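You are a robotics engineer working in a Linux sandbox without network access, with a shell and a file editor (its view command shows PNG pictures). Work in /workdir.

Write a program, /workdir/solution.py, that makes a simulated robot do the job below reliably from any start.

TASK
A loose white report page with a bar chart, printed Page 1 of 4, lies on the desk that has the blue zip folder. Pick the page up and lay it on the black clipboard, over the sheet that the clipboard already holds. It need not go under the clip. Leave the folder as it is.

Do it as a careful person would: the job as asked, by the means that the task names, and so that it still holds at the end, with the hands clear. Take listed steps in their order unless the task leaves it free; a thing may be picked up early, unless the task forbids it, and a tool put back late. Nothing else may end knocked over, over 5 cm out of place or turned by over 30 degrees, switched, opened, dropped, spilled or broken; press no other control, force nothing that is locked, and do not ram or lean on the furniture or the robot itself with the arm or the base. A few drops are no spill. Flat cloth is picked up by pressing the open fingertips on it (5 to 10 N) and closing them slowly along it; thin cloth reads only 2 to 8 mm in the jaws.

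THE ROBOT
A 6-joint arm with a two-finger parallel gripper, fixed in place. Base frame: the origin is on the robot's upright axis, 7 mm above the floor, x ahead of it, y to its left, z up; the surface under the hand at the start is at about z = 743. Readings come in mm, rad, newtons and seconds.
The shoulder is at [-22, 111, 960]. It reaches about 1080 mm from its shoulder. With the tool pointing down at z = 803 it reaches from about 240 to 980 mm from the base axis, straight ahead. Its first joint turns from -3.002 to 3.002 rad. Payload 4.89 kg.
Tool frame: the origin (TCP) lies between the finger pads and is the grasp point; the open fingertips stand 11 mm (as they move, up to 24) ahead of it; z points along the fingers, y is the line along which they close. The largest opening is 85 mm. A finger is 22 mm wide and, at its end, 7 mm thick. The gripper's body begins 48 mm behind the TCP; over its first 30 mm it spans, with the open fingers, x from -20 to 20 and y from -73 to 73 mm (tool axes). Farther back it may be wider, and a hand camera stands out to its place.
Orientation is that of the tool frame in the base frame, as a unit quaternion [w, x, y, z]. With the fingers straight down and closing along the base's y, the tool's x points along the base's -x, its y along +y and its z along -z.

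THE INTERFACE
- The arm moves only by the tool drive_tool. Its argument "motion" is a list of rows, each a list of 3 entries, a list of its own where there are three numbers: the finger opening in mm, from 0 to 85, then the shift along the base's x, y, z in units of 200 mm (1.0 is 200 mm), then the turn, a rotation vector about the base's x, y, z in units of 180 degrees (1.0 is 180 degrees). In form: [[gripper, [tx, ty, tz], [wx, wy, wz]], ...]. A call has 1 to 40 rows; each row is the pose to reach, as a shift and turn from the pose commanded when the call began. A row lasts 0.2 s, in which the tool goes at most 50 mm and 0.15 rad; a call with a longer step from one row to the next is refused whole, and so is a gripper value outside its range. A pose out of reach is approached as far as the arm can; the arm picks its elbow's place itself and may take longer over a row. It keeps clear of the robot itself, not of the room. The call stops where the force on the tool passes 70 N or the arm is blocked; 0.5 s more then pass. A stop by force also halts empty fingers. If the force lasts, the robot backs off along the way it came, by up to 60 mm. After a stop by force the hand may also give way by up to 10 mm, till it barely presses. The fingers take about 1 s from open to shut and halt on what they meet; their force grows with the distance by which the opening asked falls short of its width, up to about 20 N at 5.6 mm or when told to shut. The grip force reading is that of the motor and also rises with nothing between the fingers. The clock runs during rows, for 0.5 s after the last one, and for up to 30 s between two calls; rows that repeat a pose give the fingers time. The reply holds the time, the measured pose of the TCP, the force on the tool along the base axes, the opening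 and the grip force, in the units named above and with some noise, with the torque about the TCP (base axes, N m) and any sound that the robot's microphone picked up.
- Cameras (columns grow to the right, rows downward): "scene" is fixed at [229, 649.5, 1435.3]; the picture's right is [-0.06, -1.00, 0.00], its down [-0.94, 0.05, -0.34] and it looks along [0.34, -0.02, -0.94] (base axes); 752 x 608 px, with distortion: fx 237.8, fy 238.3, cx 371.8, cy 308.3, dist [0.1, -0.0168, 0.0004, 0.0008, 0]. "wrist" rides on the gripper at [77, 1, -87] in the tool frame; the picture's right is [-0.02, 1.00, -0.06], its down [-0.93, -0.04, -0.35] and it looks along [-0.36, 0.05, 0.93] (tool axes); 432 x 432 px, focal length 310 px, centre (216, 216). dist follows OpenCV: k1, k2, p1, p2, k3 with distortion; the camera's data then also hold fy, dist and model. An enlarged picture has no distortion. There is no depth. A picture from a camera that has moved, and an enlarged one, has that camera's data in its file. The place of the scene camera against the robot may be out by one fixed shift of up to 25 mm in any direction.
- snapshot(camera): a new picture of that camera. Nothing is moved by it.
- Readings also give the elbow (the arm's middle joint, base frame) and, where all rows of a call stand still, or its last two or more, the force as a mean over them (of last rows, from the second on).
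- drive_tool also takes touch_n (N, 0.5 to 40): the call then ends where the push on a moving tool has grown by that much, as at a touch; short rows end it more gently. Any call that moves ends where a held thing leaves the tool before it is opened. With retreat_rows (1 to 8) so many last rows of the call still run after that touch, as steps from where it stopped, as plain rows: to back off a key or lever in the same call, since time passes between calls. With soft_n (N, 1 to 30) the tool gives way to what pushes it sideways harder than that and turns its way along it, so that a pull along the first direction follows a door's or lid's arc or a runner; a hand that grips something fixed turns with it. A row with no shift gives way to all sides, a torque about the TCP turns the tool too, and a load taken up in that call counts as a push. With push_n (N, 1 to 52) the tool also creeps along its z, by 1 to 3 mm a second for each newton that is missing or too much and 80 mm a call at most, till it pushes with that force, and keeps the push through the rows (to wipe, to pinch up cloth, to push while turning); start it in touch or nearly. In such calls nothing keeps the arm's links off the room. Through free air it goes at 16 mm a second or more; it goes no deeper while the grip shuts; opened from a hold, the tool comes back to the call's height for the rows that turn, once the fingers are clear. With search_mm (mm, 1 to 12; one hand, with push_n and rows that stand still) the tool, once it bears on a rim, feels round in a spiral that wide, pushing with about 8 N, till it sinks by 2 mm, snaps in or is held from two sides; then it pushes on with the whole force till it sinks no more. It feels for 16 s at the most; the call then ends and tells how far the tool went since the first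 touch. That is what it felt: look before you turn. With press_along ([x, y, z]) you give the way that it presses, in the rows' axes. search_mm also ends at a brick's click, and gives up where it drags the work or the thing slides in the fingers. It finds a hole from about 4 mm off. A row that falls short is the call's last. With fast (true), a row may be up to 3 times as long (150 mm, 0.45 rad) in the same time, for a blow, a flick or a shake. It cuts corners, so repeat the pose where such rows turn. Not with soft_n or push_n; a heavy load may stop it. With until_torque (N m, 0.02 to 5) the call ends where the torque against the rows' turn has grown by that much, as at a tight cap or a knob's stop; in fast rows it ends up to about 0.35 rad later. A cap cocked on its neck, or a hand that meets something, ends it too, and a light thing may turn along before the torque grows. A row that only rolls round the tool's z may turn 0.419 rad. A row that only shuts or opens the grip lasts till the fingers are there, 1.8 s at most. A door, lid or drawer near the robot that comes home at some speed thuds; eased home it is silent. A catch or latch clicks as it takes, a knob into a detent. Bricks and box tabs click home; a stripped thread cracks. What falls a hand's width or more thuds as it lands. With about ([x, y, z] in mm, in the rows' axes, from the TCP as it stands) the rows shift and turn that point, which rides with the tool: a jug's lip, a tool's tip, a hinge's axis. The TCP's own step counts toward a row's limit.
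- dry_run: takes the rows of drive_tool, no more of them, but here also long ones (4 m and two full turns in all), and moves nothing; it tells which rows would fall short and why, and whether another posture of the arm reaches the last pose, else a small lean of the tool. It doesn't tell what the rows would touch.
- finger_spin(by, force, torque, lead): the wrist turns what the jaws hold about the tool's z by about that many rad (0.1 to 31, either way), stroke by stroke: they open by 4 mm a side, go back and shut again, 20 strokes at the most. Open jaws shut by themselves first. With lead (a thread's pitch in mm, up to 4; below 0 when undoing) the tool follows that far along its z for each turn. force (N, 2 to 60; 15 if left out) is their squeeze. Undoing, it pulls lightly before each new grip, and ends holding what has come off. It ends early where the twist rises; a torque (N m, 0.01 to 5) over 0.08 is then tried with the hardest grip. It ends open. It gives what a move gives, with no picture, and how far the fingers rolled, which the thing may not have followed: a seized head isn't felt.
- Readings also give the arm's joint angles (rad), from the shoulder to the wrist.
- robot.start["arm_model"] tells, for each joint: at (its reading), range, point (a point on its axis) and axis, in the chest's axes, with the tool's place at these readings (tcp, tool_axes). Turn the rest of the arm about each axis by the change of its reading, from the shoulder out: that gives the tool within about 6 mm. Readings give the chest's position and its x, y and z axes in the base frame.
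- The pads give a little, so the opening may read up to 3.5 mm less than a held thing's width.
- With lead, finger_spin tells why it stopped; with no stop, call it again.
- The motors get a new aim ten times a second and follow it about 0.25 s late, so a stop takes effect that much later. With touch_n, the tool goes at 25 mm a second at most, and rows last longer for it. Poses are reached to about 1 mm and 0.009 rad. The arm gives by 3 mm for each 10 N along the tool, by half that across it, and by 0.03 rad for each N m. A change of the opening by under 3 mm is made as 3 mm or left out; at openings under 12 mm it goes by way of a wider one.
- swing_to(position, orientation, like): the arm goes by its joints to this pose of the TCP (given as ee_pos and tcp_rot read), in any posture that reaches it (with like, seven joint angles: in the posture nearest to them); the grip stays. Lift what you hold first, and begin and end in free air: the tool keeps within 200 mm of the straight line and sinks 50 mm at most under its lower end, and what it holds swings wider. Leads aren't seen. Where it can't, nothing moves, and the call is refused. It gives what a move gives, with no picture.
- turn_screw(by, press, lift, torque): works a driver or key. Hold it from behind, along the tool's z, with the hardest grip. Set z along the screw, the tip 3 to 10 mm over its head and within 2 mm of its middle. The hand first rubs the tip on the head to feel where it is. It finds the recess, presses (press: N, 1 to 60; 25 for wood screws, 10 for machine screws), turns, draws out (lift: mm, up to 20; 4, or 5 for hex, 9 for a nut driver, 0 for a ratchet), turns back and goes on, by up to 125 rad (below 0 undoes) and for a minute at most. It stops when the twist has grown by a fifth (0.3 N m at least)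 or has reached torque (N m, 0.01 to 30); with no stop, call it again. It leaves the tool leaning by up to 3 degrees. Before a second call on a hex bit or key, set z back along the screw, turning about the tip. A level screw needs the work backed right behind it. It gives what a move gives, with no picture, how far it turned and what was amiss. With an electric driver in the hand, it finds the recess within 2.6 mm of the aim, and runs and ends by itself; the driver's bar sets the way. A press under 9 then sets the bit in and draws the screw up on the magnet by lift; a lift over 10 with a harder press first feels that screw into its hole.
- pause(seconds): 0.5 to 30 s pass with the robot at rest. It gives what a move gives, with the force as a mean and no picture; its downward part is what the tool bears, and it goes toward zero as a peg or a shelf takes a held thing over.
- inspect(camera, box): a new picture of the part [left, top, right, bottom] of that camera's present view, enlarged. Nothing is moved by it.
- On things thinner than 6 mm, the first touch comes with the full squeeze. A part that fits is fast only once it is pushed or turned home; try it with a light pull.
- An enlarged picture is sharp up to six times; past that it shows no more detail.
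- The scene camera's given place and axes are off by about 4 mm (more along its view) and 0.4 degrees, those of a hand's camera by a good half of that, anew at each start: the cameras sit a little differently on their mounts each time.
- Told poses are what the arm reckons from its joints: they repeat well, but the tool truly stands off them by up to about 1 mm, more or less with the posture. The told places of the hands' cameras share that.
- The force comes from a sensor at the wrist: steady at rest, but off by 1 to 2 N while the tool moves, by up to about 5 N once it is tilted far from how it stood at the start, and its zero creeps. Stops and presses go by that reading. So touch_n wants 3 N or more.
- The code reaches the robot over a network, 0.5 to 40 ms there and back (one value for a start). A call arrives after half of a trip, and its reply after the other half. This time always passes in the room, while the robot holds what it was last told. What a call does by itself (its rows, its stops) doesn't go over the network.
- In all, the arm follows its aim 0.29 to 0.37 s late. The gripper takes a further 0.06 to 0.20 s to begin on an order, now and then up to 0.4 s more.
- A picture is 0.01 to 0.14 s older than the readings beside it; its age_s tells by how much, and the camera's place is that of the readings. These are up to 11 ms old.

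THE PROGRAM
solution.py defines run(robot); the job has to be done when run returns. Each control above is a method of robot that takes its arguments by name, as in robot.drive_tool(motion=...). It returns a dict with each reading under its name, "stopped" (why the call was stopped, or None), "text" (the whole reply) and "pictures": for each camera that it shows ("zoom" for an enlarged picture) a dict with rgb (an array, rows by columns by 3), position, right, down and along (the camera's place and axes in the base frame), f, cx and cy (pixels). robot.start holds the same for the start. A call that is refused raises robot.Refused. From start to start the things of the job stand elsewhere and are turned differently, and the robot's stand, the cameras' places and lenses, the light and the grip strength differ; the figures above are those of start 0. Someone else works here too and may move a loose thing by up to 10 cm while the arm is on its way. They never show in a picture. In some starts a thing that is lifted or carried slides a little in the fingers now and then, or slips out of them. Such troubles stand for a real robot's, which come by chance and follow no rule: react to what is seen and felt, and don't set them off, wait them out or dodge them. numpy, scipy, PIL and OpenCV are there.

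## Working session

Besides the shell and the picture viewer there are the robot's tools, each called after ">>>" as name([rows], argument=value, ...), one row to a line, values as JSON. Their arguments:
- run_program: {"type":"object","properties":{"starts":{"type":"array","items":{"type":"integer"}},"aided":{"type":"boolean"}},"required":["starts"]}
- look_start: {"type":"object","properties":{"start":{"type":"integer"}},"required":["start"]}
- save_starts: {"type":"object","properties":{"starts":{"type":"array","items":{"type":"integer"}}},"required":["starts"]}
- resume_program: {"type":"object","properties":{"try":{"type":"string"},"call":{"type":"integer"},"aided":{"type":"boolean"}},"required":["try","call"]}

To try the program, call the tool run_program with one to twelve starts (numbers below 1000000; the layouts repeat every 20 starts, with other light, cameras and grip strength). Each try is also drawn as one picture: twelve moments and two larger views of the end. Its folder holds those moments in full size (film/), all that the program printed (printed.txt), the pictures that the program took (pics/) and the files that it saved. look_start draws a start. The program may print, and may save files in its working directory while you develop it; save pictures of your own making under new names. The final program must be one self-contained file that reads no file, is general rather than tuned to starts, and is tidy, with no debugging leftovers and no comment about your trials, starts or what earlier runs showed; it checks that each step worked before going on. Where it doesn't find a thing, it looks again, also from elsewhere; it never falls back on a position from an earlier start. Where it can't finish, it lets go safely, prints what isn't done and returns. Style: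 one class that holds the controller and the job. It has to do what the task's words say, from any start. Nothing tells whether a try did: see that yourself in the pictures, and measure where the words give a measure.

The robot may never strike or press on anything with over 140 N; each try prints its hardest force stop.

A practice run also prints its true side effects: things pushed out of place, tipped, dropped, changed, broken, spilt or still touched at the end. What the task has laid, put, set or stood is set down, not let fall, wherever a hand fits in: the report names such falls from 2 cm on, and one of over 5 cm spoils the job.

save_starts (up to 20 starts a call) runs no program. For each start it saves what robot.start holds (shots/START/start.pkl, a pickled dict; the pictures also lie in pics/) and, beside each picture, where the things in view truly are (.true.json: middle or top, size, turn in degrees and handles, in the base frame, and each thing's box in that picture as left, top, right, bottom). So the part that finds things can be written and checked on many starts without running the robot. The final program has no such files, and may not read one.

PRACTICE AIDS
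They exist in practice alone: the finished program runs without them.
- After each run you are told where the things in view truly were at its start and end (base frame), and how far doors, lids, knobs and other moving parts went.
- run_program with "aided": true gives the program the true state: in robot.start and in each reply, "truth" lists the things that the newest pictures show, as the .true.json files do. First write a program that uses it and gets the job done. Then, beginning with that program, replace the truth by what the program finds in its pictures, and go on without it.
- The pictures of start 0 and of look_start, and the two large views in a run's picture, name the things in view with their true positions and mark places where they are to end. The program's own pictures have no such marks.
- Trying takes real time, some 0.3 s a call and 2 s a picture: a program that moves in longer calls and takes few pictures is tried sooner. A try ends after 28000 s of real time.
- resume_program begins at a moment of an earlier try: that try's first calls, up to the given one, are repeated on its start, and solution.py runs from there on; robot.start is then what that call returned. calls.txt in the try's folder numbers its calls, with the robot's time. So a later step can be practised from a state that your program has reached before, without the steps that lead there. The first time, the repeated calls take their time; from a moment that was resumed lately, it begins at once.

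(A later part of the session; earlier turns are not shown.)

View /workdir/v/s.png

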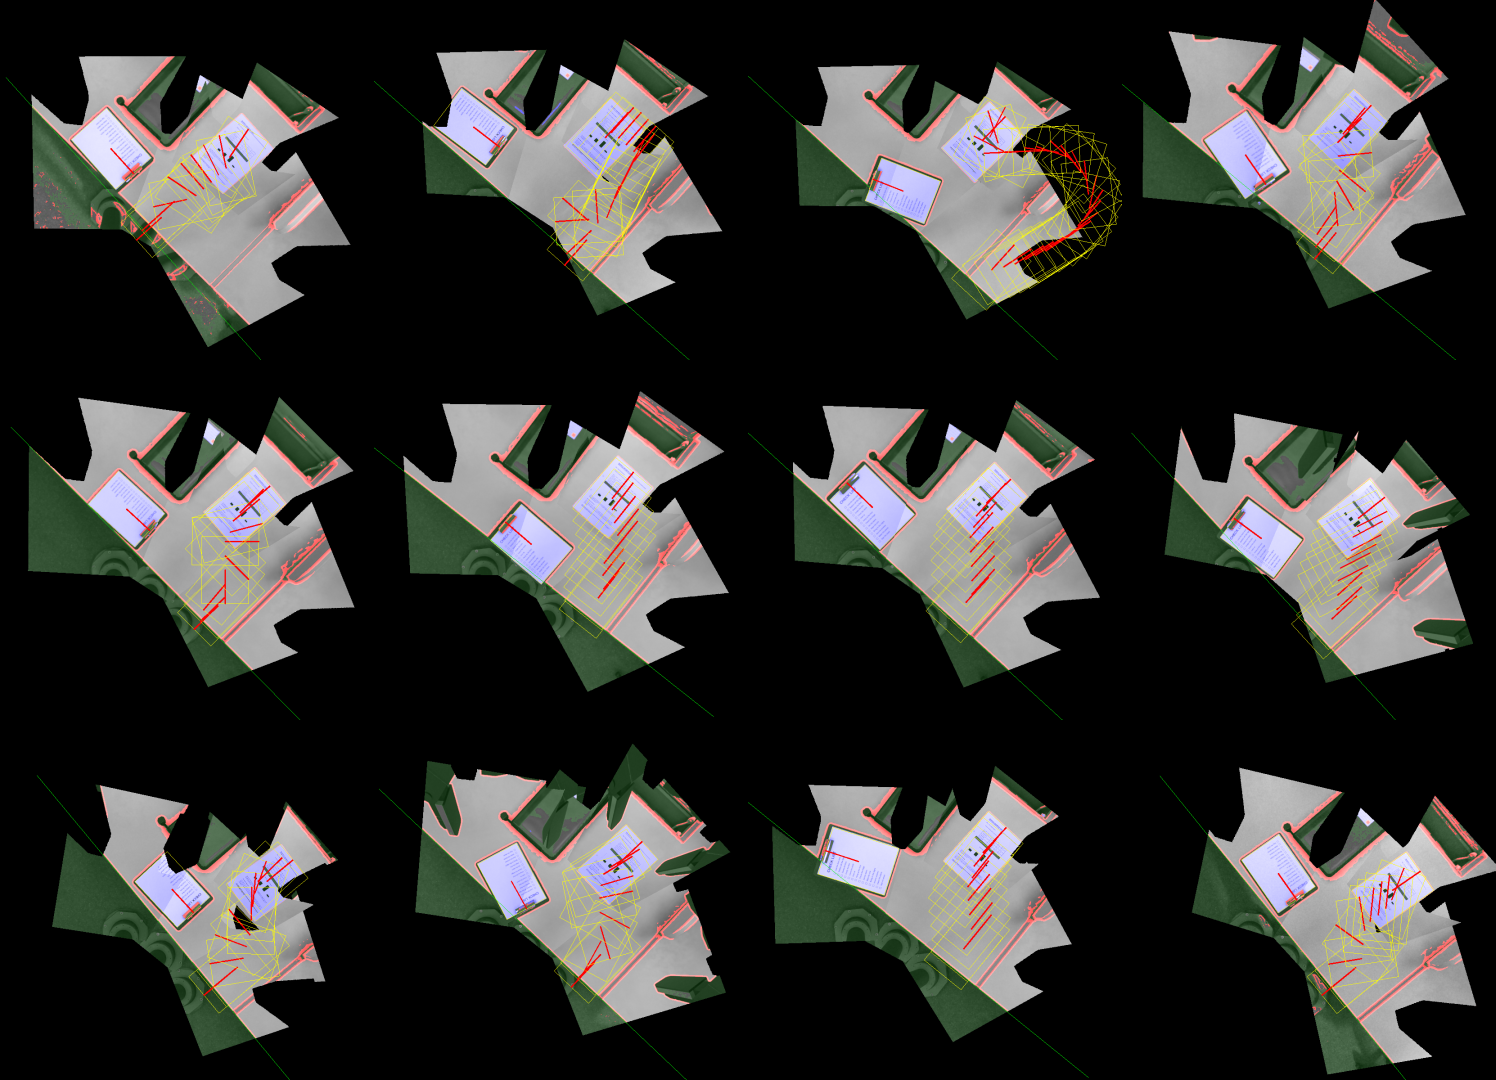

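```bash
cd /workdir && wc -l main.py && cat main.py
```

```text
635 main.py
"""Lay the loose report page on the clipboard.

Paper cannot be pinched off a bare top without a crease. So the fingertips slide the page until
one short side stands out over the desk's front edge, the jaws take it there by its faces, and it
is lifted, carried hanging and unrolled over the clipboard's sheet, its head toward the clip.

Lengths are in mm and angles in rad. Places on the desk are (x, y) in the base frame.
"""
from types import SimpleNamespace as Record

import cv2
import numpy as np
from scipy import ndimage, sparse
from scipy.sparse.csgraph import dijkstra
from scipy.spatial.transform import Rotation

UP = np.array([0.0, 0.0, 1.0])
USUAL_DESK_HEIGHT = 750.0       # serves until the desk has been touched
PAGE_LENGTH, PAGE_WIDTH = 297.0, 210.0
SHEET_RISE = 6.0                # the clipboard's sheet over the desk

CELL, CHART_RANGE = 2.0, 1300.0  # top-down chart: its grid and its half width
PAPER_BLUE, FOLDER_BLUE = 0.05, 0.3  # log blue ratio over that of the bare desk

OPEN, AJAR, LOOSE, SHUT = 85.0, 56.0, 14.0, 0.0
HOLDING_GAP = 0.7               # shut jaws read more than this with paper in them
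FINGERTIP = 11.0                # open fingertips ahead of the TCP
SLIDE_FORCE = 5.0

OVERHANG = 52.0                 # of the page over the edge, for the grip
BITE = 17.0                     # of the TCP inside the page's side
SLANT = np.radians(35)          # of the fingers within the page's plane: spares the robot's stand
FRONT_STRIP = 330.0             # depth in which a faint line is a flat joint and not an upright

# Ways of the held side: (along the page from where it lies flat, over the desk, pitch in degrees).
PEEL = ((10, 57, 20), (55, 137, 45), (125, 217, 60), (220, 310, 70))
UNROLL = ((270, 305, 35), (250, 268, 35), (170, 222, 45), (85, 147, 50), (32, 77, 45), (11, 45, 45))
CARRY_HEIGHT = 320.0
ROUNDS = 8


def unit(angle):
    return np.array([np.cos(angle), np.sin(angle)])


def left_of(direction):
    return np.array([-direction[1], direction[0]])


def bearing(vector):
    return float(np.arctan2(vector[1], vector[0]))


def wrap(angle):
    return (angle + np.pi) % (2 * np.pi) - np.pi


def at(place, z=0.0):
    return np.array([place[0], place[1], z], float)


def tool_frame(z_axis, x_hint):
    y_axis = np.cross(z_axis, x_hint)
    y_axis /= np.linalg.norm(y_axis)
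    return Rotation.from_matrix(np.column_stack([np.cross(y_axis, z_axis), y_axis, z_axis]))


def pointing_down(heading):
    """Fingers straight down, the camera on the side opposite to the heading."""
    return tool_frame(-UP, -at(unit(heading)))


def holding_page(heading, pitch_degrees):
    """Pads in the plane of a page that leaves them along the heading, pitched down."""
    pitch = np.radians(pitch_degrees)
    ahead = at(unit(heading)) * np.cos(pitch) - UP * np.sin(pitch)
    left = at(left_of(unit(heading)))
    return tool_frame(ahead * np.cos(SLANT) + left * np.sin(SLANT), -ahead)


def project(picture, points):
    """Columns and rows of base-frame points; far outside for points that cannot be in view."""
    axes = np.array([picture[name] for name in ("right", "down", "along")], np.float32)
    x, y, z = np.moveaxis((points - np.float32(picture["position"])) @ axes.T, -1, 0)
    visible = np.hypot(x, y) < 2 * z
    z = np.where(visible, z, np.inf)
    x, y = x / z, y / z
    if picture.get("dist") is not None:
        k1, k2, p1, p2, k3 = map(float, picture["dist"])
        r2 = x * x + y * y
        gain = 1 + r2 * (k1 + r2 * (k2 + r2 * k3))
        x, y = (x * gain + 2 * p1 * x * y + p2 * (r2 + 2 * x * x),
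                y * gain + 2 * p2 * x * y + p1 * (r2 + 2 * y * y))
    column = picture["f"] * x + picture["cx"] - 0.5
    row = picture.get("fy", picture["f"]) * y + picture["cy"] - 0.5
    return np.float32(np.where(visible, column, -1e3)), np.float32(np.where(visible, row, -1e3))


def morph(mask, operation, size):
    cells = 2 * int(round(size / CELL / 2)) + 1
    disc = cv2.getStructuringElement(cv2.MORPH_ELLIPSE, (cells, cells))
    return cv2.morphologyEx(np.uint8(mask), operation, disc) > 0


def places(mask):
    """The desk places of a chart's marked cells."""
    return np.argwhere(mask)[:, ::-1] * CELL - CHART_RANGE


def sample(layer, points):
    cells = np.clip(np.rint((points + CHART_RANGE) / CELL).astype(int), 0, len(layer) - 1)
    return layer[cells[..., 1], cells[..., 0]]


def lattice(origin, heading, along, across):
    """Places at the given distances along a heading (rows) and to its left (columns)."""
    return (origin + np.asarray(along)[:, None, None] * unit(heading)
            + np.asarray(across)[None, :, None] * left_of(unit(heading)))


def patches(mask, least_area):
    """Connected parts of a mask with their holes filled, the largest first."""
    outlines = cv2.findContours(np.uint8(mask), cv2.RETR_EXTERNAL, cv2.CHAIN_APPROX_SIMPLE)[0]
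    return [cv2.drawContours(np.zeros(mask.shape, np.uint8), [outline], 0, 1, cv2.FILLED) > 0
            for outline in sorted(outlines, key=cv2.contourArea, reverse=True)
            if cv2.contourArea(outline) * CELL ** 2 > least_area]


class PageJob:
    """Moves the arm, reads the pictures and does the job."""

    def __init__(self, robot):
        self.robot = robot
        self.opening = OPEN
        self.note(robot.start)
        wrist = robot.start["pictures"]["wrist"]
        self.camera_offset = self.rotation.inv().apply(wrist["position"] - self.position)
        view = self.rotation.inv().apply(np.array(wrist["along"]))
        self.camera_lean = float(np.arctan2(-view[0], view[2]))
        ticks = np.arange(-CHART_RANGE, CHART_RANGE, CELL, dtype=np.float32)
        self.grid = np.stack(np.meshgrid(ticks, ticks), axis=-1)
        self.desk_z = USUAL_DESK_HEIGHT
        self.desk_touched = False
        self.folder_bearing = None
        self.lifted_from = None

    # ---------------------------------------------------------------- moving

    def note(self, reply):
        self.reply = reply
        self.position = np.array(reply["ee_pos"], float)
        self.rotation = Rotation.from_quat(np.roll(reply["tcp_rot"], -1))

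    def rows(self, poses, step=45.0, turn_step=0.13):
        """Rows that lead through the poses, each a position and a rotation."""
        rows, position, rotation = [], self.position, self.rotation
        for next_position, next_rotation in poses:
            shift, turn = next_position - position, (next_rotation * rotation.inv()).as_rotvec()
            count = int(max(np.linalg.norm(shift) / step, np.linalg.norm(turn) / turn_step)) + 1
            for share in np.arange(1, count + 1) / count:
                rows.append((position + share * shift, Rotation.from_rotvec(share * turn) * rotation))
            position, rotation = next_position, next_rotation
        return rows

    def motion(self, rows):
        return [[self.opening, ((position - self.position) / 200).tolist(),
                 ((rotation * self.rotation.inv()).as_rotvec() / np.pi).tolist()]
                for position, rotation in rows]

    def move(self, *poses, step=45.0, turn_step=0.13, **options):
        """Go through the poses; raises if the arm is stopped or does not get there."""
        rows = self.rows(poses, step, turn_step)
        for first in range(0, len(rows), 40):
            self.note(self.robot.drive_tool(motion=self.motion(rows[first:first + 40]), **options))
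            if self.reply["stopped"]:
                raise RuntimeError(self.reply["stopped"])
        if np.linalg.norm(self.position - rows[-1][0]) > 10:
            raise RuntimeError("the arm fell short of its aim")

    def can_reach(self, *poses):
        rows = self.rows(poses, step=150.0, turn_step=0.5)
        return "would fall short" not in self.robot.dry_run(motion=self.motion(rows))["text"]

    def set_fingers(self, opening, rows=1):
        openings = np.linspace(self.opening, opening, rows + 1)[1:].tolist() + [opening]
        self.opening = opening
        self.note(self.robot.drive_tool(motion=[[gap, [0, 0, 0], [0, 0, 0]] for gap in openings]))

    def rise(self, height):
        if self.position[2] < self.desk_z + height - 5:
            self.move((at(self.position, self.desk_z + height), self.rotation), step=30.0)

    def touch_down(self, depth):
        """Lower the fingertips until they bear lightly on what is under them."""
        rows = self.rows([(self.position - depth * UP, self.rotation)], step=2.5)
        self.note(self.robot.drive_tool(motion=self.motion(rows), touch_n=3.5))
        if not self.reply["stopped"]:
            raise RuntimeError("the fingertips found nothing to touch")
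        self.note(self.robot.drive_tool(motion=[[self.opening, [0, 0, 0], [0, 0, 0]]] * 5,
                                        push_n=SLIDE_FORCE))

    def holds_page(self):
        return self.opening == SHUT and self.reply["finger_gap"] > HOLDING_GAP

    # ---------------------------------------------------------------- looking

    def snapshot(self, camera="wrist"):
        """A picture, with the mask of the pixels that the fingers hide."""
        picture = dict(self.robot.snapshot(camera=camera)["pictures"][camera])
        hidden = np.zeros(picture["rgb"].shape[:2], np.uint8)
        if camera == "wrist":
            pad = self.reply["finger_gap"] / 2
            tip = FINGERTIP + 3 if self.opening == OPEN else 27.0
            parts = (((pad - 3, tip), (pad + 11, tip), (pad - 3, -45), (pad + 30, -45)),
                     ((pad, tip - 45), (pad + 40, tip - 55), (pad, -60), (78, -60)))
            for side in (-1, 1):
                for part in parts:
                    corners = [(x, side * y, z) for x in (-16, 16) for y, z in part]
                    pixels = np.stack(project(picture, self.position + self.rotation.apply(corners)), 1)
                    hull = cv2.convexHull(np.int32(pixels[pixels[:, 0] > -1e3]))
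                    cv2.fillConvexPoly(hidden, hull, 1)
        picture["hidden"] = cv2.dilate(hidden, np.ones((9, 9), np.uint8)) > 0
        return picture

    def look_at(self, place, height, standoff=0.0):
        """A wrist picture of a place, from as nearly over it as the arm can get."""
        outward = unit(bearing(place))
        for further in (0, 50, -50, 100, -100, 150, 200, 275, 350, 450):
            back = standoff + further
            lean = np.arctan2(back, height) + np.radians(7) - self.camera_lean
            rotation = tool_frame(at(outward) * np.sin(lean) - UP * np.cos(lean), -at(outward))
            camera = at(place - back * outward, self.desk_z + height)
            position = camera - rotation.apply(self.camera_offset)
            if self.can_reach((position, rotation), (position + 15 * at(outward), rotation)):
                self.move((position, rotation), (position, rotation), (position, rotation))
                return self.snapshot()
        raise RuntimeError("no viewpoint is in reach")

    def chart(self, pictures, rise=0.0):
        """A top-down chart of the level `rise` over the desk, from one or more pictures."""
        level = np.dstack([self.grid, np.full(self.grid.shape[:2], self.desk_z + rise, np.float32)])
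        layers = np.zeros(level.shape, np.float32)
        nearest = np.full(level.shape[:2], np.inf, np.float32)
        for picture in pictures:
            image = np.dstack([self.features(picture), ~picture["hidden"]])
            mapped = cv2.remap(image, *project(picture, level), cv2.INTER_LINEAR)
            distance = np.linalg.norm(level - np.float32(picture["position"]), axis=-1)
            better = (mapped[..., 3] > 0.999) & (distance < nearest)
            layers[better], nearest[better] = mapped[better, :3], distance[better]
        light, blue, slope = np.moveaxis(layers, -1, 0)
        seen = np.isfinite(nearest)
        bright = seen & (light > 0.52)
        paper = (light > 0.62) & (blue > PAPER_BLUE) & (blue < FOLDER_BLUE)
        return Record(seen=seen, light=light, blue=blue, lines=slope > 0.018, dark=seen & ~bright,
                      bare=bright & (blue <= PAPER_BLUE), paper=morph(paper, cv2.MORPH_OPEN, 4))

    @staticmethod
    def features(picture):
        """Brightness and blueness against the bare desk, and the steepness of colour changes."""
        rgb = np.float32(picture["rgb"]) + 4
        light = cv2.GaussianBlur(rgb.mean(axis=2), (0, 0), 0.6)
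        logs = np.log(cv2.GaussianBlur(rgb, (0, 0), 1.3))
        blue = logs[..., 2] - logs[..., :2].mean(axis=2)
        bright = ~picture["hidden"] & (light > 0.6 * np.percentile(light, 90))
        desk = bright & (np.abs(blue - np.percentile(blue[bright], 25)) < PAPER_BLUE)
        logs = cv2.GaussianBlur(logs, (0, 0), 1.5)
        slope = np.hypot(*np.gradient(logs, axis=(0, 1))).max(axis=2)
        return np.dstack([light / np.median(light[desk]), blue - np.median(blue[desk]), slope])

    def find_folder(self, chart):
        away = np.linalg.norm(self.grid, axis=-1) > 450
        blue = morph(away & chart.seen & (chart.blue > FOLDER_BLUE), cv2.MORPH_OPEN, 24)
        for patch in patches(blue, 8000):
            around = morph(patch, cv2.MORPH_DILATE, 120) & ~patch & chart.seen
            if np.median(chart.light[patch]) < 0.7 and chart.dark[around].mean() < 0.6:
                return places(patch).mean(axis=0)
        return None

    @staticmethod
    def find_edge(chart):
        """The desk's front edge: the heading of its inward normal and its distance from the base."""
        top = morph(chart.bare, cv2.MORPH_OPEN, 20)
        rim = places(morph(top, cv2.MORPH_DILATE, 8) & chart.seen & ~chart.dark
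                     & morph(chart.dark, cv2.MORPH_DILATE, 4))
        inside = places(top)[::50]
        best = np.zeros(len(rim), bool)
        for heading in np.radians(np.arange(0, 360, 0.5)) if len(inside) else ():
            depth = rim @ unit(heading)
            front = (depth > 0) & (depth < np.percentile(inside @ unit(heading), 4))
            if front.sum() > best.sum():
                mode = np.convolve(np.bincount(depth[front].astype(int)), np.ones(5), "same").argmax()
                on_line = np.abs(depth - mode) < 4
                best = on_line if on_line.sum() > best.sum() else best
        if best.sum() < 40:
            return None
        middle = rim[best].mean(axis=0)
        normal = np.linalg.svd(rim[best] - middle, full_matrices=False)[2][1]
        normal *= np.sign(normal @ middle)
        return Record(heading=bearing(normal), distance=float(normal @ middle) - CELL / 2)

    @staticmethod
    def find_papers(chart):
        """Rectangles fitted to the paper-coloured patches, each with its heading along its length."""
        papers = []
        for patch in patches(morph(chart.paper, cv2.MORPH_CLOSE, 4), 12000):
            patch = morph(patch, cv2.MORPH_OPEN, 16)
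            rim = places(patch & ~morph(patch, cv2.MORPH_ERODE, 4))
            if len(rim) < 100:
                continue
            centre, size, degrees = cv2.minAreaRect(np.float32(rim))
< truncated lines 313-360 >
...light > 0) & (light < 0.6 * np.percentile(light, 75)), cv2.MORPH_OPEN, 8)
                breadth = ink.sum(axis=1) * CELL
                paper.face_up = breadth.sum() * CELL > 300
                bars = breadth * (breadth < 100)
                paper.heading += np.pi * (bars @ along > 0)  # the chart is on the lower half
                return paper
        return None

    def find_desk(self):
        """Find the way to the folder's desk: by the scene camera, else by looking round."""
        folder = self.find_folder(self.chart([self.snapshot("scene")]))
        self.rise(340)
        here = bearing(self.position)
        for turn in np.radians([0, 35, -35, 70]):
            if folder is not None:
                break
            folder = self.find_folder(self.chart([self.look_at(700 * unit(here + turn), 520, 150)]))
        if folder is None:
            raise RuntimeError("the blue folder is not to be seen")
        self.folder_bearing = bearing(folder)

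    def feel_desk(self, chart):
        """Touch the roomiest bare spot within easy reach, for the desk's height."""
        room = ndimage.distance_transform_edt(chart.bare & ~chart.lines) * CELL
        radius = np.linalg.norm(self.grid, axis=-1)
        room[(radius < 520) | (radius > 760)] = 0
        if room.max() < 80:
            raise RuntimeError("there is no bare spot on the desk")
        spot = places(room == room.max())[0]
        rotation = pointing_down(bearing(spot))
        self.move((at(spot, self.desk_z + 250), rotation), (at(spot, self.desk_z + 55), rotation))
        self.touch_down(90)
        self.desk_z, self.desk_touched = self.position[2] - FINGERTIP, True
        self.rise(200)

    def survey(self, spread):
        """Look the desk over from above; gives the pictures."""
        if self.folder_bearing is None:
            self.find_desk()
        self.rise(250)
        headings = self.folder_bearing + np.radians(spread)
        if abs(wrap(headings[-1] - bearing(self.position))) < abs(wrap(headings[0] - bearing(self.position))):
            headings = headings[::-1]
        pictures = [self.look_at(590 * unit(heading), 530) for heading in headings]
        if not self.desk_touched:
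            self.feel_desk(self.chart(pictures))
        return pictures

    # ---------------------------------------------------------------- sliding

    def grip_poses(self, edge, along_edge):
        """Over, before and at the grip on a page that overhangs the edge at that place."""
        inward = unit(edge.heading)
        grip = at((edge.distance - OVERHANG + BITE) * inward + along_edge * left_of(inward), self.desk_z - 3)
        rotation = holding_page(edge.heading, 0)
        before = grip - 55 * at(inward)
        return (before + 130 * UP, rotation), (before, rotation), (grip, rotation)

    def slide_costs(self, chart, edge, page, depths, offsets, turns):
        """How bad it is for the page to lie at each turn, depth and offset along the edge."""
        inward = self.grid @ np.float32(unit(edge.heading)) - edge.distance
        own = morph(page.patch, cv2.MORPH_DILATE, 24)
        solid = (chart.seen & ~chart.bare & (inward > 8)) | (chart.paper & (inward > -80))
        joint = (inward < FRONT_STRIP) & ~morph(solid, cv2.MORPH_OPEN, 28)
        solid = morph(solid & ~joint, cv2.MORPH_OPEN, 4) | (chart.lines & (inward > FRONT_STRIP))
        room = ndimage.distance_transform_edt(~solid | own) * CELL
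        cost = (30 * np.clip(1 - room / 45, 0, 1) ** 3 + 0.05 * chart.lines * ~own + 0.02 * (inward < 0)
                + 0.05 * ~chart.seen + 30 * (inward < -OVERHANG - 15))
        fine, margin = 5.0, 200.0
        area = lattice(edge.distance * unit(edge.heading), edge.heading,
                       np.arange(depths[0] - margin, depths[-1] + margin + 1, fine),
                       np.arange(offsets[0] - margin, offsets[-1] + margin + 1, fine))
        cost = np.float32(sample(cost, area))
        ticks = np.arange(-margin, margin + 1, fine)
        inner = slice(int(margin / fine), -int(margin / fine), int((depths[1] - depths[0]) / fine))
        costs = []
        for turn in turns:
            local = np.abs(lattice(np.zeros(2), -turn, ticks, ticks))
            outline = np.float32((local <= (PAGE_LENGTH / 2, PAGE_WIDTH / 2)).all(axis=-1))
            costs.append(cv2.filter2D(cost, -1, outline)[inner, inner])
        return 1 + np.maximum(costs, 0) / 10

    def plan_slide(self, chart, edge, page, sheet, final_turn):
        """A clear way for the page to the edge, right of the clipboard: places and turns made."""
        inward, left = unit(edge.heading), left_of(unit(edge.heading))
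        pitch, turn_pitch = 15.0, np.pi / 12
        now = np.array([wrap(page.heading - edge.heading), page.centre @ inward - edge.distance,
                        page.centre @ left])
        turns = np.arange(24) * turn_pitch
        depths = PAGE_LENGTH / 2 - OVERHANG + pitch * np.arange(42)
        offsets = pitch * np.arange(-36, 48)
        costs = self.slide_costs(chart, edge, page, depths, offsets, turns)
        index = np.arange(costs.size).reshape(costs.shape)
        links = []
        for way in np.array(list(np.ndindex(3, 3, 3)))[:13] - 1:
            other = np.roll(np.pad(index, ((0, 0), (1, 1), (1, 1)), constant_values=-1), way, (0, 1, 2))
            other = other[:, 1:-1, 1:-1]
            one, two = index[other >= 0], other[other >= 0]
            links.append((np.linalg.norm(way * (2, 1, 1)) * (costs.flat[one] + costs.flat[two]) / 2, one, two))
        weight, one, two = map(np.concatenate, zip(*links))
        first = index[int(round(now[0] / turn_pitch)) % 24, np.abs(depths - now[1]).argmin(),
                      np.abs(offsets - now[2]).argmin()]
        total, previous = dijkstra(sparse.csr_matrix((weight, (one, two)), (costs.size,) * 2),
                                   directed=False, indices=first, return_predecessors=True)

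        ends = index[int(round(final_turn / turn_pitch)), 0]
        score = total[ends] + 5 * costs.flat[ends] + np.maximum(offsets + 200, 0)
        score[offsets > sheet.centre @ left - PAGE_WIDTH] = np.inf
        for choice in np.argsort(score)[:12]:
            if costs.flat[ends[choice]] < 10 and self.can_reach(*self.grip_poses(edge, offsets[choice] + 15)):
                break
        else:
            raise RuntimeError("there is no free place at the edge where the hand can take the page")
        nodes = [ends[choice]]
        while nodes[-1] != first:
            nodes.append(previous[nodes[-1]])
        turn, depth, offset = np.unravel_index(nodes[::-1], costs.shape)
        way = np.vstack([now, np.column_stack([turns[turn], depths[depth], offsets[offset]])])
        way[:, 0] = np.unwrap(way[:, 0])
        way[1:-1] = ndimage.uniform_filter1d(way, 3, axis=0)[1:-1]
        return [((edge.distance + depth) * inward + offset * left, turn - now[0]) for turn, depth, offset in way]

    def is_unmoved(self, chart, paper, rise=0.0):
        """Whether a new wrist picture shows the paper and its print where the chart has them."""
        fresh = self.chart([self.snapshot()], rise)
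        shared = morph(fresh.seen & chart.seen, cv2.MORPH_ERODE, 24) & morph(paper.patch, cv2.MORPH_DILATE, 16)
        if shared.sum() * CELL ** 2 < 3000:
            return True
        then, now = (cv2.GaussianBlur(each.light, (0, 0), 2.5)[shared] for each in (chart, fresh))
        if max(then.std() / then.mean(), now.std() / now.mean()) < 0.06:
            return True
        return np.corrcoef(then, now)[0, 1] > 0.6

    def slide(self, chart, page, way):
        """Press the open fingertips on the page and lead it along the way.

        A page whose middle is out of reach is only drawn nearer; then the result is False.
        """
        turns = [turn for _, turn in way]
        heading = bearing(page.centre + way[-1][0]) - (min(turns) + max(turns)) / 2
        outward = unit(bearing(page.centre))
        for nearer in (0, 40, 80, 110):
            spot = page.centre - nearer * outward
            rotation = pointing_down(bearing(spot) if nearer else heading)
            over = (at(spot - 40 * outward, self.desk_z + 150), rotation)
            if self.can_reach(over, (at(spot + 15 * outward, self.desk_z + 25), rotation)):
                break
        else:
            raise RuntimeError("the page is out of reach")
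        self.move(over, (at(spot, self.desk_z + 25), rotation), step=35.0)
        if not self.is_unmoved(chart, page):
            raise RuntimeError("the page has been moved")
        self.touch_down(25)
        poses = []
        for place, turn in way[:8] if nearer else way:
            spin = Rotation.from_rotvec(turn * UP)
            poses.append((at(place, self.position[2]) + spin.apply(at(self.position[:2] - page.centre)),
                          spin * self.rotation))
        for first in range(0, len(poses), 10):
            self.move(*poses[first:first + 10], step=16.0, turn_step=0.1, push_n=SLIDE_FORCE)
        self.rise(150)
        return not nearer

    # ---------------------------------------------------------------- taking and laying

    def pick_up(self, place):
        """Take the page that overhangs the edge near that place, and lift it until it hangs free."""
        chart = self.chart([self.look_at(place, 380)])
        page, edge = self.find_page(chart), self.find_edge(chart)
        if page is None or edge is None or not self.is_page_sized(page, 0.08):
            raise RuntimeError("the page is not seen at the edge")
        inward, left = unit(edge.heading), left_of(unit(edge.heading))
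        along = unit(page.heading) * np.sign(unit(page.heading) @ inward)
        side = page.centre + along * (page.length / 2 - PAGE_LENGTH)  # the near side droops
        overhang = edge.distance - side @ inward
        if not -5 < overhang - OVERHANG < 12 or abs(along @ left) > 0.1:
            raise RuntimeError("the page does not overhang the edge as it should")
        edge = Record(heading=bearing(along), distance=side @ along + OVERHANG)
        over, before, grip = self.grip_poses(edge, side @ left_of(along) + 4)
        self.opening = AJAR
        self.move(over, before)
        self.move(grip, step=10.0)
        self.set_fingers(SHUT, rows=4)
        if not self.holds_page():
            self.set_fingers(AJAR)
            self.move(before, over, step=20.0)
            raise RuntimeError("the jaws missed the page")
        self.lifted_from = Record(centre=side + along * (PAGE_LENGTH / 2 + OVERHANG + 10), heading=edge.heading)
        self.carry(*self.page_way(grip[0][:2], edge.heading, PEEL))

    def page_way(self, flat_grip, heading, way, turn_over=False):
        """The poses of a way of the held side; `turn_over` leans the hand over to the other side."""
        return [(at(flat_grip + ahead * unit(heading), self.desk_z + height),
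                 holding_page(heading + np.pi, 180 - pitch) if turn_over else holding_page(heading, pitch))
                for ahead, height, pitch in way]

    def carry(self, *poses):
        self.move(*poses, step=20.0, turn_step=0.1)
        if not self.holds_page():
            raise RuntimeError("the page has slipped out of the fingers")

    def laying_way(self, centre, heading, turn_over=False):
        """The poses that lay the page down there; at the arm's limit it is set down short and pushed on."""
        flat_grip = centre - (PAGE_LENGTH / 2 - BITE) * unit(heading)
        for share in (1.0, 0.9, 0.75, 0.6):
            way = [(ahead * share, height, pitch) for ahead, height, pitch in UNROLL]
            poses = self.page_way(flat_grip, heading, way, turn_over)
            if self.can_reach(*poses):
                return poses
        raise RuntimeError("the place for the page is out of reach")

    def lay_down(self, poses, heading):
        """Set the hanging side down, unroll the page backward from there and draw the finger out."""
        self.carry(*poses)
        self.set_fingers(LOOSE)
        self.move((self.position - 55 * at(unit(heading)) + 15 * UP, self.rotation), step=6.0)
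        self.rise(160)

    def lay_on_sheet(self, sheet, edge):
        """Carry the page to the clipboard, seeing where that now is, and lay it there."""
        inward, left = unit(edge.heading), left_of(unit(edge.heading))
        for distance in (330, 430, 240, 330):
            viewpoint = sheet.centre + 110 * inward - distance * left
            facing = bearing(sheet.centre - viewpoint) - np.pi / 2
            pose = (at(viewpoint, self.desk_z + CARRY_HEIGHT), holding_page(facing, 90))
            self.carry(*[pose] * 6)
            chart = self.chart([self.snapshot()], SHEET_RISE)
            chart.paper = morph(chart.paper, cv2.MORPH_CLOSE, 12)  # the page, edge on, cuts the view
            found = self.find_sheet(chart)
            if found is None:
                continue
            sheet = found
            heading = sheet.heading + np.pi * (unit(sheet.heading) @ left < 0)
            poses = self.laying_way(sheet.centre, heading)
            self.carry(*poses[:1] * 3)
            if self.is_unmoved(chart, sheet, SHEET_RISE):
                self.lay_down(poses[1:], heading)
                return sheet
        raise RuntimeError("the clipboard is not to be seen")

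    def lies_on(self, sheet):
        """Whether the page is seen on the clipboard, standing out from it nowhere by much."""
        chart = self.chart([self.look_at(sheet.centre, 430)], SHEET_RISE)
        return True

    # ---------------------------------------------------------------- the job

    def attempt(self, spread):
        """One go at the job from however things lie; True once the page is seen in place."""
        pictures = self.survey(spread)
        chart = self.chart(pictures)
        page, edge = self.find_page(chart), self.find_edge(chart)
        sheet = self.find_sheet(self.chart(pictures, SHEET_RISE))
        for thing, name in ((page, "page"), (sheet, "clipboard"), (edge, "desk's edge")):
            if thing is None:
                raise RuntimeError(f"the {name} is not to be seen")
        pictures.append(self.look_at(page.centre, 380, 100))
        chart = self.chart(pictures[-1:])
        page = self.find_page(chart)
        if page is None or not self.is_page_sized(page, 0.08):
            raise RuntimeError("the page is not seen lying flat")

        # The side that is taken ends at the clipboard's right end.
        clip_on_right = unit(sheet.heading) @ left_of(unit(edge.heading)) < 0
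        way = self.plan_slide(self.chart(pictures), edge, page, sheet, np.pi * clip_on_right)
        if not self.slide(chart, page, way):
            return False
        self.pick_up(way[-1][0])
        sheet = self.lay_on_sheet(sheet, edge)
        self.set_fingers(OPEN)
        return self.lies_on(sheet)

    def run(self):
        self.attempt((18, -12, -42))


def run(robot):
    PageJob(robot).run()
```

```bash
cd /workdir && cat tools.py off.py t1.py show.py; ls runs; ls
```

```text
import numpy as np, cv2, pickle, json
from PIL import Image
def project(p, P):
    d=np.asarray(P,float)-np.array(p['position'])
    z=d@np.array(p['along']); zz=np.where(z>1,z,1)
    x=d@np.array(p['right'])/zz; y=d@np.array(p['down'])/zz
    r2=x*x+y*y
    if p.get('dist') is not None:
        k1,k2,p1,p2,k3=p['dist']
        g=1+k1*r2+k2*r2**2+k3*r2**3
        x,y=x*g+2*p1*x*y+p2*(r2+2*x*x), y*g+p1*(r2+2*y*y)+2*p2*x*y
    u=p['f']*x+p['cx']; v=p.get('fy',p['f'])*y+p['cy']
    bad=(z<=1)|(r2>4)
    return np.where(bad,-1e3,u),np.where(bad,-1e3,v)
def ortho(p,z,o,a,b,w,h,s):
    # o: top-left, a: col dir, b: row dir
    I,J=np.meshgrid(np.arange(w),np.arange(h))
    P=np.zeros((h,w,3)); P[...,:2]=np.array(o)+I[...,None]*s*np.array(a)+J[...,None]*s*np.array(b); P[...,2]=z
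    u,v=project(p,P)
    return cv2.remap(p['rgb'],u.astype(np.float32)-.5,v.astype(np.float32)-.5,cv2.INTER_LINEAR)
def load(path):
    p=json.load(open(path+'.json')); p['rgb']=np.array(Image.open(path+'.png').convert('RGB'))
    for k in ('position','right','down','along'): p[k]=np.array(p[k])
    return p
def start(s): return pickle.load(open(f'/workdir/shots/{s}/start.pkl','rb'))
def truth(s): return {t['name']:t for t in json.load(open(f'/workdir/shots/{s}/pics/000_scene.true.json'))['things']}
def grid(ims,n):
    ims=list(ims)
    h=max(i.shape[0] for i in ims); w=max(i.shape[1] for i in ims)
    ims=[np.pad(i if i.ndim==3 else np.dstack([i]*3),((0,h-i.shape[0]),(0,w-i.shape[1]),(0,0))) for i in ims]
    while len(ims)%n: ims.append(ims[0]*0)
    return np.vstack([np.hstack(ims[i:i+n]) for i in range(0,len(ims),n)])
def back(p,u,v,z):
    d=p['along']+p['right']*(u-p['cx'])/p['f']+p['down']*(v-p['cy'])/p['f']
    return p['position']+d*(z-p['position'][2])/d[2]
import glob,time,re
from tools import *
import main
from main import *
def job():
    return PageJob(Record(start=start(0)))
def pic(J,f,gap=85.):
    p=load(f[:-4] if f.endswith('.png') else f)
    # recover the tool pose from the run's start picture
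    p0=load(f.rsplit('/',1)[0]+'/000_wrist'); s=int(re.search(r'start(\d+)',f).group(1))%20
    R0=Rotation.from_quat(np.roll(start(s)['tcp_rot'],-1)); A=lambda q:Rotation.from_matrix(np.c_[q['right'],q['down'],q['along']])
    J.rotation=A(p)*A(p0).inv()*R0; J.position=p['position']-J.rotation.apply(R0.inv().apply(p0['position']-start(s)['ee_pos']))
    J.reply={'finger_gap':gap}; J.opening=gap
    J.robot.snapshot=lambda camera:{'pictures':{camera:p}}
    return J.snapshot('scene' if 'scene' in f else 'wrist')
def draw(ch,recs=(),edge=None):
    im=np.dstack([np.clip(ch.light*170,0,255)]*3).astype(np.uint8)
    im[ch.paper,2]=255; im[ch.lines&ch.bare,0]=255; im[ch.dark,1]+=30
    px=lambda P:np.int32((np.array(P)+CHART_RANGE)/CELL)
    for r in recs:
        if r is None: continue
        c=lattice(r.centre,r.heading,[-r.length/2,r.length/2],[-r.width/2,r.width/2]).reshape(4,2)[[0,1,3,2]]
        cv2.polylines(im,[px(c)],True,(255,255,0),1); cv2.line(im,px(r.centre),px(r.centre+unit(r.heading)*r.length/2),(255,0,0),2)
    if edge:
        n=unit(edge.heading); cv2.line(im,px(n*edge.distance+left_of(n)*1000),px(n*edge.distance-left_of(n)*1000),(0,255,0),1)
    return im[500:,420:1250][::-1]
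from off import *
J=job(); ims=[]
for s in range(20):
    J.robot.snapshot=lambda camera:start(s); f=J.find_folder(J.chart([J.snapshot('scene')])); print(s,None if f is None else (f.round(),round(np.degrees(bearing(f)))),end='; ')
print()
for r in sorted(glob.glob('runs/007_*')):
    s=int(r.split('start')[1])%20; T=truth(s); J.desk_z=T['clipboard']['foot_top_z'][0]+1
    P=[pic(J,f) for f in sorted(glob.glob(r+'/pics/*wrist.png'))[1:]]
    t=time.time()
    ch=J.chart(P[:3]); t1=time.time(); pg=J.find_page(ch); e=J.find_edge(ch); sh=J.find_sheet(J.chart(P[:3],6)); pg2=J.find_page(J.chart(P[3:4])); sh2=J.find_sheet(J.chart(P[4:],6))
    oc=np.array(T['report page']['own_corners']); ph=bearing(oc[2]+oc[3]-oc[1]-oc[0]); chh=np.radians(T['clipboard']['yaw']+90)
    def d(x,c,h):
        if x is None: return None
        v=x.centre-c[:2]; return '(%.0f %.0f %.1fdeg %.0fx%.0f %s)'%(v@unit(h),v@left_of(unit(h)),np.degrees(wrap(x.heading-h)),x.length,x.width,str(getattr(x,'dbg','')).replace('np.float64',''))
    print(s,d(pg2,oc.mean(0),ph),pg2.face_up,d(sh,T['clipboard']['centre'],chh),d(sh2,T['clipboard']['centre'],chh),T['clipboard']['size'][1],'edge %.1f %.0f'%(np.degrees(e.heading),e.distance),'%.1f %.1f'%(t1-t,time.time()-t1))
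    J.can_reach=lambda *a:True
    sh=sh or sh2; ch=J.chart(P[:4]); t=time.time()
    way=J.plan_slide(ch,e,pg2,sh,np.pi*(unit(sh.heading)@left_of(unit(e.heading))<0)); print('   ',len(way),'%.1f'%(time.time()-t),round(way[-1][0]@left_of(unit(e.heading))))
    ims.append(cv2.resize(draw(ch,[sh]+[Record(centre=p,heading=pg2.heading+t,length=297,width=210) for p,t in way[::-3]],e),None,fx=.45,fy=.45,interpolation=cv2.INTER_AREA))
Image.fromarray(grid(ims,4)).save('v/s.png')
import sys,glob
from tools import *
run=sys.argv[1]; run=glob.glob(f'runs/{run}*')[0]
n=int(sys.argv[2]); sel=sys.argv[3:]
fs=sorted(glob.glob(run+'/pics/*.png'))
if sel: fs=[f for f in fs if any(s in f.split('/')[-1] for s in sel)]
ims=[]
for f in fs:
    im=np.array(Image.open(f).convert('RGB')); im=np.clip(im*min(2.,230/np.percentile(im,99)),0,255).astype(np.uint8)
    if im.shape[1]>432: im=cv2.resize(im,(432,int(432*im.shape[0]/im.shape[1])),interpolation=cv2.INTER_AREA)
    cv2.putText(im,f.split('/')[-1][:-4],(5,15),0,.5,(255,0,0),1); ims.append(im)
G=grid(ims,n); k=min(1,1500/G.shape[1]); G=cv2.resize(G,None,fx=k,fy=k,interpolation=cv2.INTER_AREA)
Image.fromarray(G).save('v/s.png'); print([f.split('/')[-1] for f in fs])
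002_start0
003_start0
004_start0
005_start0
006_start0
007_start10
007_start13
007_start14
007_start15
007_start17
007_start19
007_start2
007_start23
007_start25
007_start31
007_start6
007_start8
008_start0
009_start0
base.py
e1.py
e2.py
e3.py
e4.py
e5.py
e6.py
e7.py
e8.py
main.py
off.py
pics
reach.py
runs
shots
show.py
solution.py
start0
t1.py
t2.py
tools.py
v
```

```bash
cd /workdir && sed -n 300,368p main.py; cat runs/009_start0/calls.txt | head -40; ls runs/009_start0 runs/009_start0/pics runs/008_start0/pics runs/006_start0/pics runs/005_start0/pics
```

```text
    @staticmethod
    def find_papers(chart):
        """Rectangles fitted to the paper-coloured patches, each with its heading along its length."""
        papers = []
        for patch in patches(morph(chart.paper, cv2.MORPH_CLOSE, 4), 12000):
            patch = morph(patch, cv2.MORPH_OPEN, 16)
            rim = places(patch & ~morph(patch, cv2.MORPH_ERODE, 4))
            if len(rim) < 100:
                continue
            centre, size, degrees = cv2.minAreaRect(np.float32(rim))
            heading = np.radians(degrees + (90 if size[1] > size[0] else 0))
            centre, half = np.array(centre), np.array([max(size), min(size)]) / 2
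            for tolerance in (12, 8, 5, 4):
                axes = np.array([unit(heading), left_of(unit(heading))])
                local = (rim - centre) @ axes.T
                miss = np.abs(local) - half
                end = miss[:, 0] > miss[:, 1]
                normal = np.sign(local) * np.column_stack([end, ~end])
                lever = local[:, 0] * normal[:, 1] - local[:, 1] * normal[:, 0]
                near = np.abs(miss.max(axis=1)) < tolerance
                change = np.linalg.lstsq(np.column_stack([normal, end, ~end, lever])[near],
                                         miss.max(axis=1)[near], rcond=None)[0]
                centre, half, heading = centre + change[:2] @ axes, half + change[2:4], heading + change[4]
            outside = rim[:, None] + (normal @ axes)[:, None] * np.arange(2, 10, 2)[:, None]
            light = np.median(chart.light[patch])
            frame = sample(chart.seen & (chart.light < 0.6 * light), outside)
            papers.append(Record(centre=centre, heading=heading, patch=patch, light=light,
                                 length=2 * half[0], width=2 * half[1],
                                 whole=sample(chart.seen, outside).all(axis=1).mean() > 0.85,
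                                 framed=frame.any(axis=1).mean() > 0.6))
        return papers

    @staticmethod
    def is_page_sized(paper, tolerance):
        return (paper.whole and abs(paper.length / PAGE_LENGTH - 1) < tolerance
                and abs(paper.width / PAGE_WIDTH - 1) < tolerance)

    def find_sheet(self, chart):
        """The clipboard's sheet, known by its black frame; its heading points to the clip."""
        for paper in self.find_papers(chart):
            if paper.framed and self.is_page_sized(paper, 0.18):
                end, across = paper.length / 2 - np.arange(4, 20, 2), np.arange(-36, 37, 2)
                metal = chart.seen & (np.abs(chart.light / paper.light - 1) > 0.3)
                ahead, behind = (sample(metal, lattice(paper.centre, paper.heading, way * end, across)).mean()
                                 for way in (1, -1))
                paper.dbg=(round(ahead,2),round(behind,2))
                if abs(ahead - behind) > 0.1:
                    paper.heading += np.pi * (behind > ahead)
                    return paper
        return None

    def find_page(self, chart):
        """The loose page; where its print shows, its heading points to its head."""
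        for paper in self.find_papers(chart):
            if not paper.framed:
                along, across = np.arange(-100, 101, CELL), np.arange(-90, 91, CELL)
                light = sample(chart.light, lattice(paper.centre, paper.heading, along, across))
                ink = morph((light > 0) & (light < 0.6 * np.percentile(light, 75)), cv2.MORPH_OPEN, 8)
                breadth = ink.sum(axis=1) * CELL
                paper.face_up = breadth.sum() * CELL > 300
                bars = breadth * (breadth < 100)
                paper.heading += np.pi * (bars @ along > 0)  # the chart is on the lower half
                return paper
        return None

    def find_desk(self):
        """Find the way to the folder's desk: by the scene camera, else by looking round."""
        folder = self.find_folder(self.chart([self.snapshot("scene")]))
1 0.0 s snapshot
2 3.0 s drive_tool
3 6.5 s drive_tool
4 7.8 s drive_tool
5 13.5 s drive_tool
6 15.0 s drive_tool
7 15.1 s inspect
8 15.1 s snapshot
9 15.1 s snapshot
10 15.2 s dry_run
11 18.7 s drive_tool
12 20.2 s drive_tool
13 20.2 s inspect
14 20.2 s snapshot
15 20.3 s snapshot
16 22.4 s drive_tool
17 22.4 s inspect
18 22.5 s snapshot
19 22.5 s snapshot
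20 26.8 s drive_tool
21 26.9 s inspect
22 26.9 s snapshot
23 26.9 s snapshot
24 28.4 s drive_tool
25 28.5 s inspect
26 28.5 s snapshot
27 28.6 s snapshot
28 30.3 s drive_tool
29 30.3 s inspect
30 30.3 s snapshot
31 30.4 s snapshot
32 32.1 s drive_tool
33 32.1 s inspect
34 32.2 s snapshot
35 32.2 s snapshot
36 33.9 s drive_tool
37 33.9 s inspect
38 34.0 s snapshot
39 34.0 s snapshot
40 36.1 s drive_tool
runs/005_start0/pics:
000_scene.json
000_scene.png
000_wrist.json
000_wrist.png
001_scene.json
001_scene.png
009_zoom.json
009_zoom.png
010_wrist.json
010_wrist.png
011_scene.json
011_scene.png
016_zoom.json
016_zoom.png
017_wrist.json
017_wrist.png
018_scene.json
018_scene.png
020_zoom.json
020_zoom.png
021_wrist.json
021_wrist.png
022_scene.json
022_scene.png
024_zoom.json
024_zoom.png
025_wrist.json
025_wrist.png
026_scene.json
026_scene.png
028_zoom.json
028_zoom.png
029_wrist.json
029_wrist.png
030_scene.json
030_scene.png
032_zoom.json
032_zoom.png
033_wrist.json
033_wrist.png
034_scene.json
034_scene.png
036_zoom.json
036_zoom.png
037_wrist.json
037_wrist.png
038_scene.json
038_scene.png
040_zoom.json
040_zoom.png
041_wrist.json
041_wrist.png
042_scene.json
042_scene.png

runs/006_start0/pics:
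045_scene.json
045_scene.png
048_zoom.json
048_zoom.png
049_scene.json
049_scene.png
051_zoom.json
051_zoom.png
052_scene.json
052_scene.png
054_zoom.json
054_zoom.png
055_scene.json
055_scene.png
057_zoom.json
057_zoom.png
058_scene.json
058_scene.png
060_zoom.json
060_zoom.png
061_scene.json
061_scene.png
063_zoom.json
063_zoom.png
064_scene.json
064_scene.png
066_zoom.json
066_zoom.png
067_scene.json
067_scene.png
069_zoom.json
069_zoom.png
070_scene.json
070_scene.png
072_zoom.json
072_zoom.png
073_scene.json
073_scene.png
075_zoom.json
075_zoom.png
076_scene.json
076_scene.png
079_wrist.json
079_wrist.png
086_zoom.json
086_zoom.png
087_scene.json
087_scene.png
089_zoom.json
089_zoom.png
090_scene.json
090_scene.png
091_wrist.json
091_wrist.png

runs/008_start0/pics:
026_scene.json
026_scene.png
028_scene.json
028_scene.png
030_scene.json
030_scene.png
032_scene.json
032_scene.png
034_scene.json
034_scene.png
036_scene.json
036_scene.png

runs/009_start0:
calls.txt
film
film.png
pics
printed.txt
solution.py

runs/009_start0/pics:
046_scene.json
046_scene.png
048_scene.json
048_scene.png
049_wrist.json
049_wrist.png
051_scene.json
051_scene.png
052_wrist.json
052_wrist.png
054_scene.json
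054_scene.png
055_wrist.json
055_wrist.png
057_scene.json
057_scene.png
058_wrist.json
058_wrist.png
060_scene.json
060_scene.png
061_wrist.json
061_wrist.png
063_scene.json
063_scene.png
064_wrist.json
064_wrist.png
066_scene.json
066_scene.png
```

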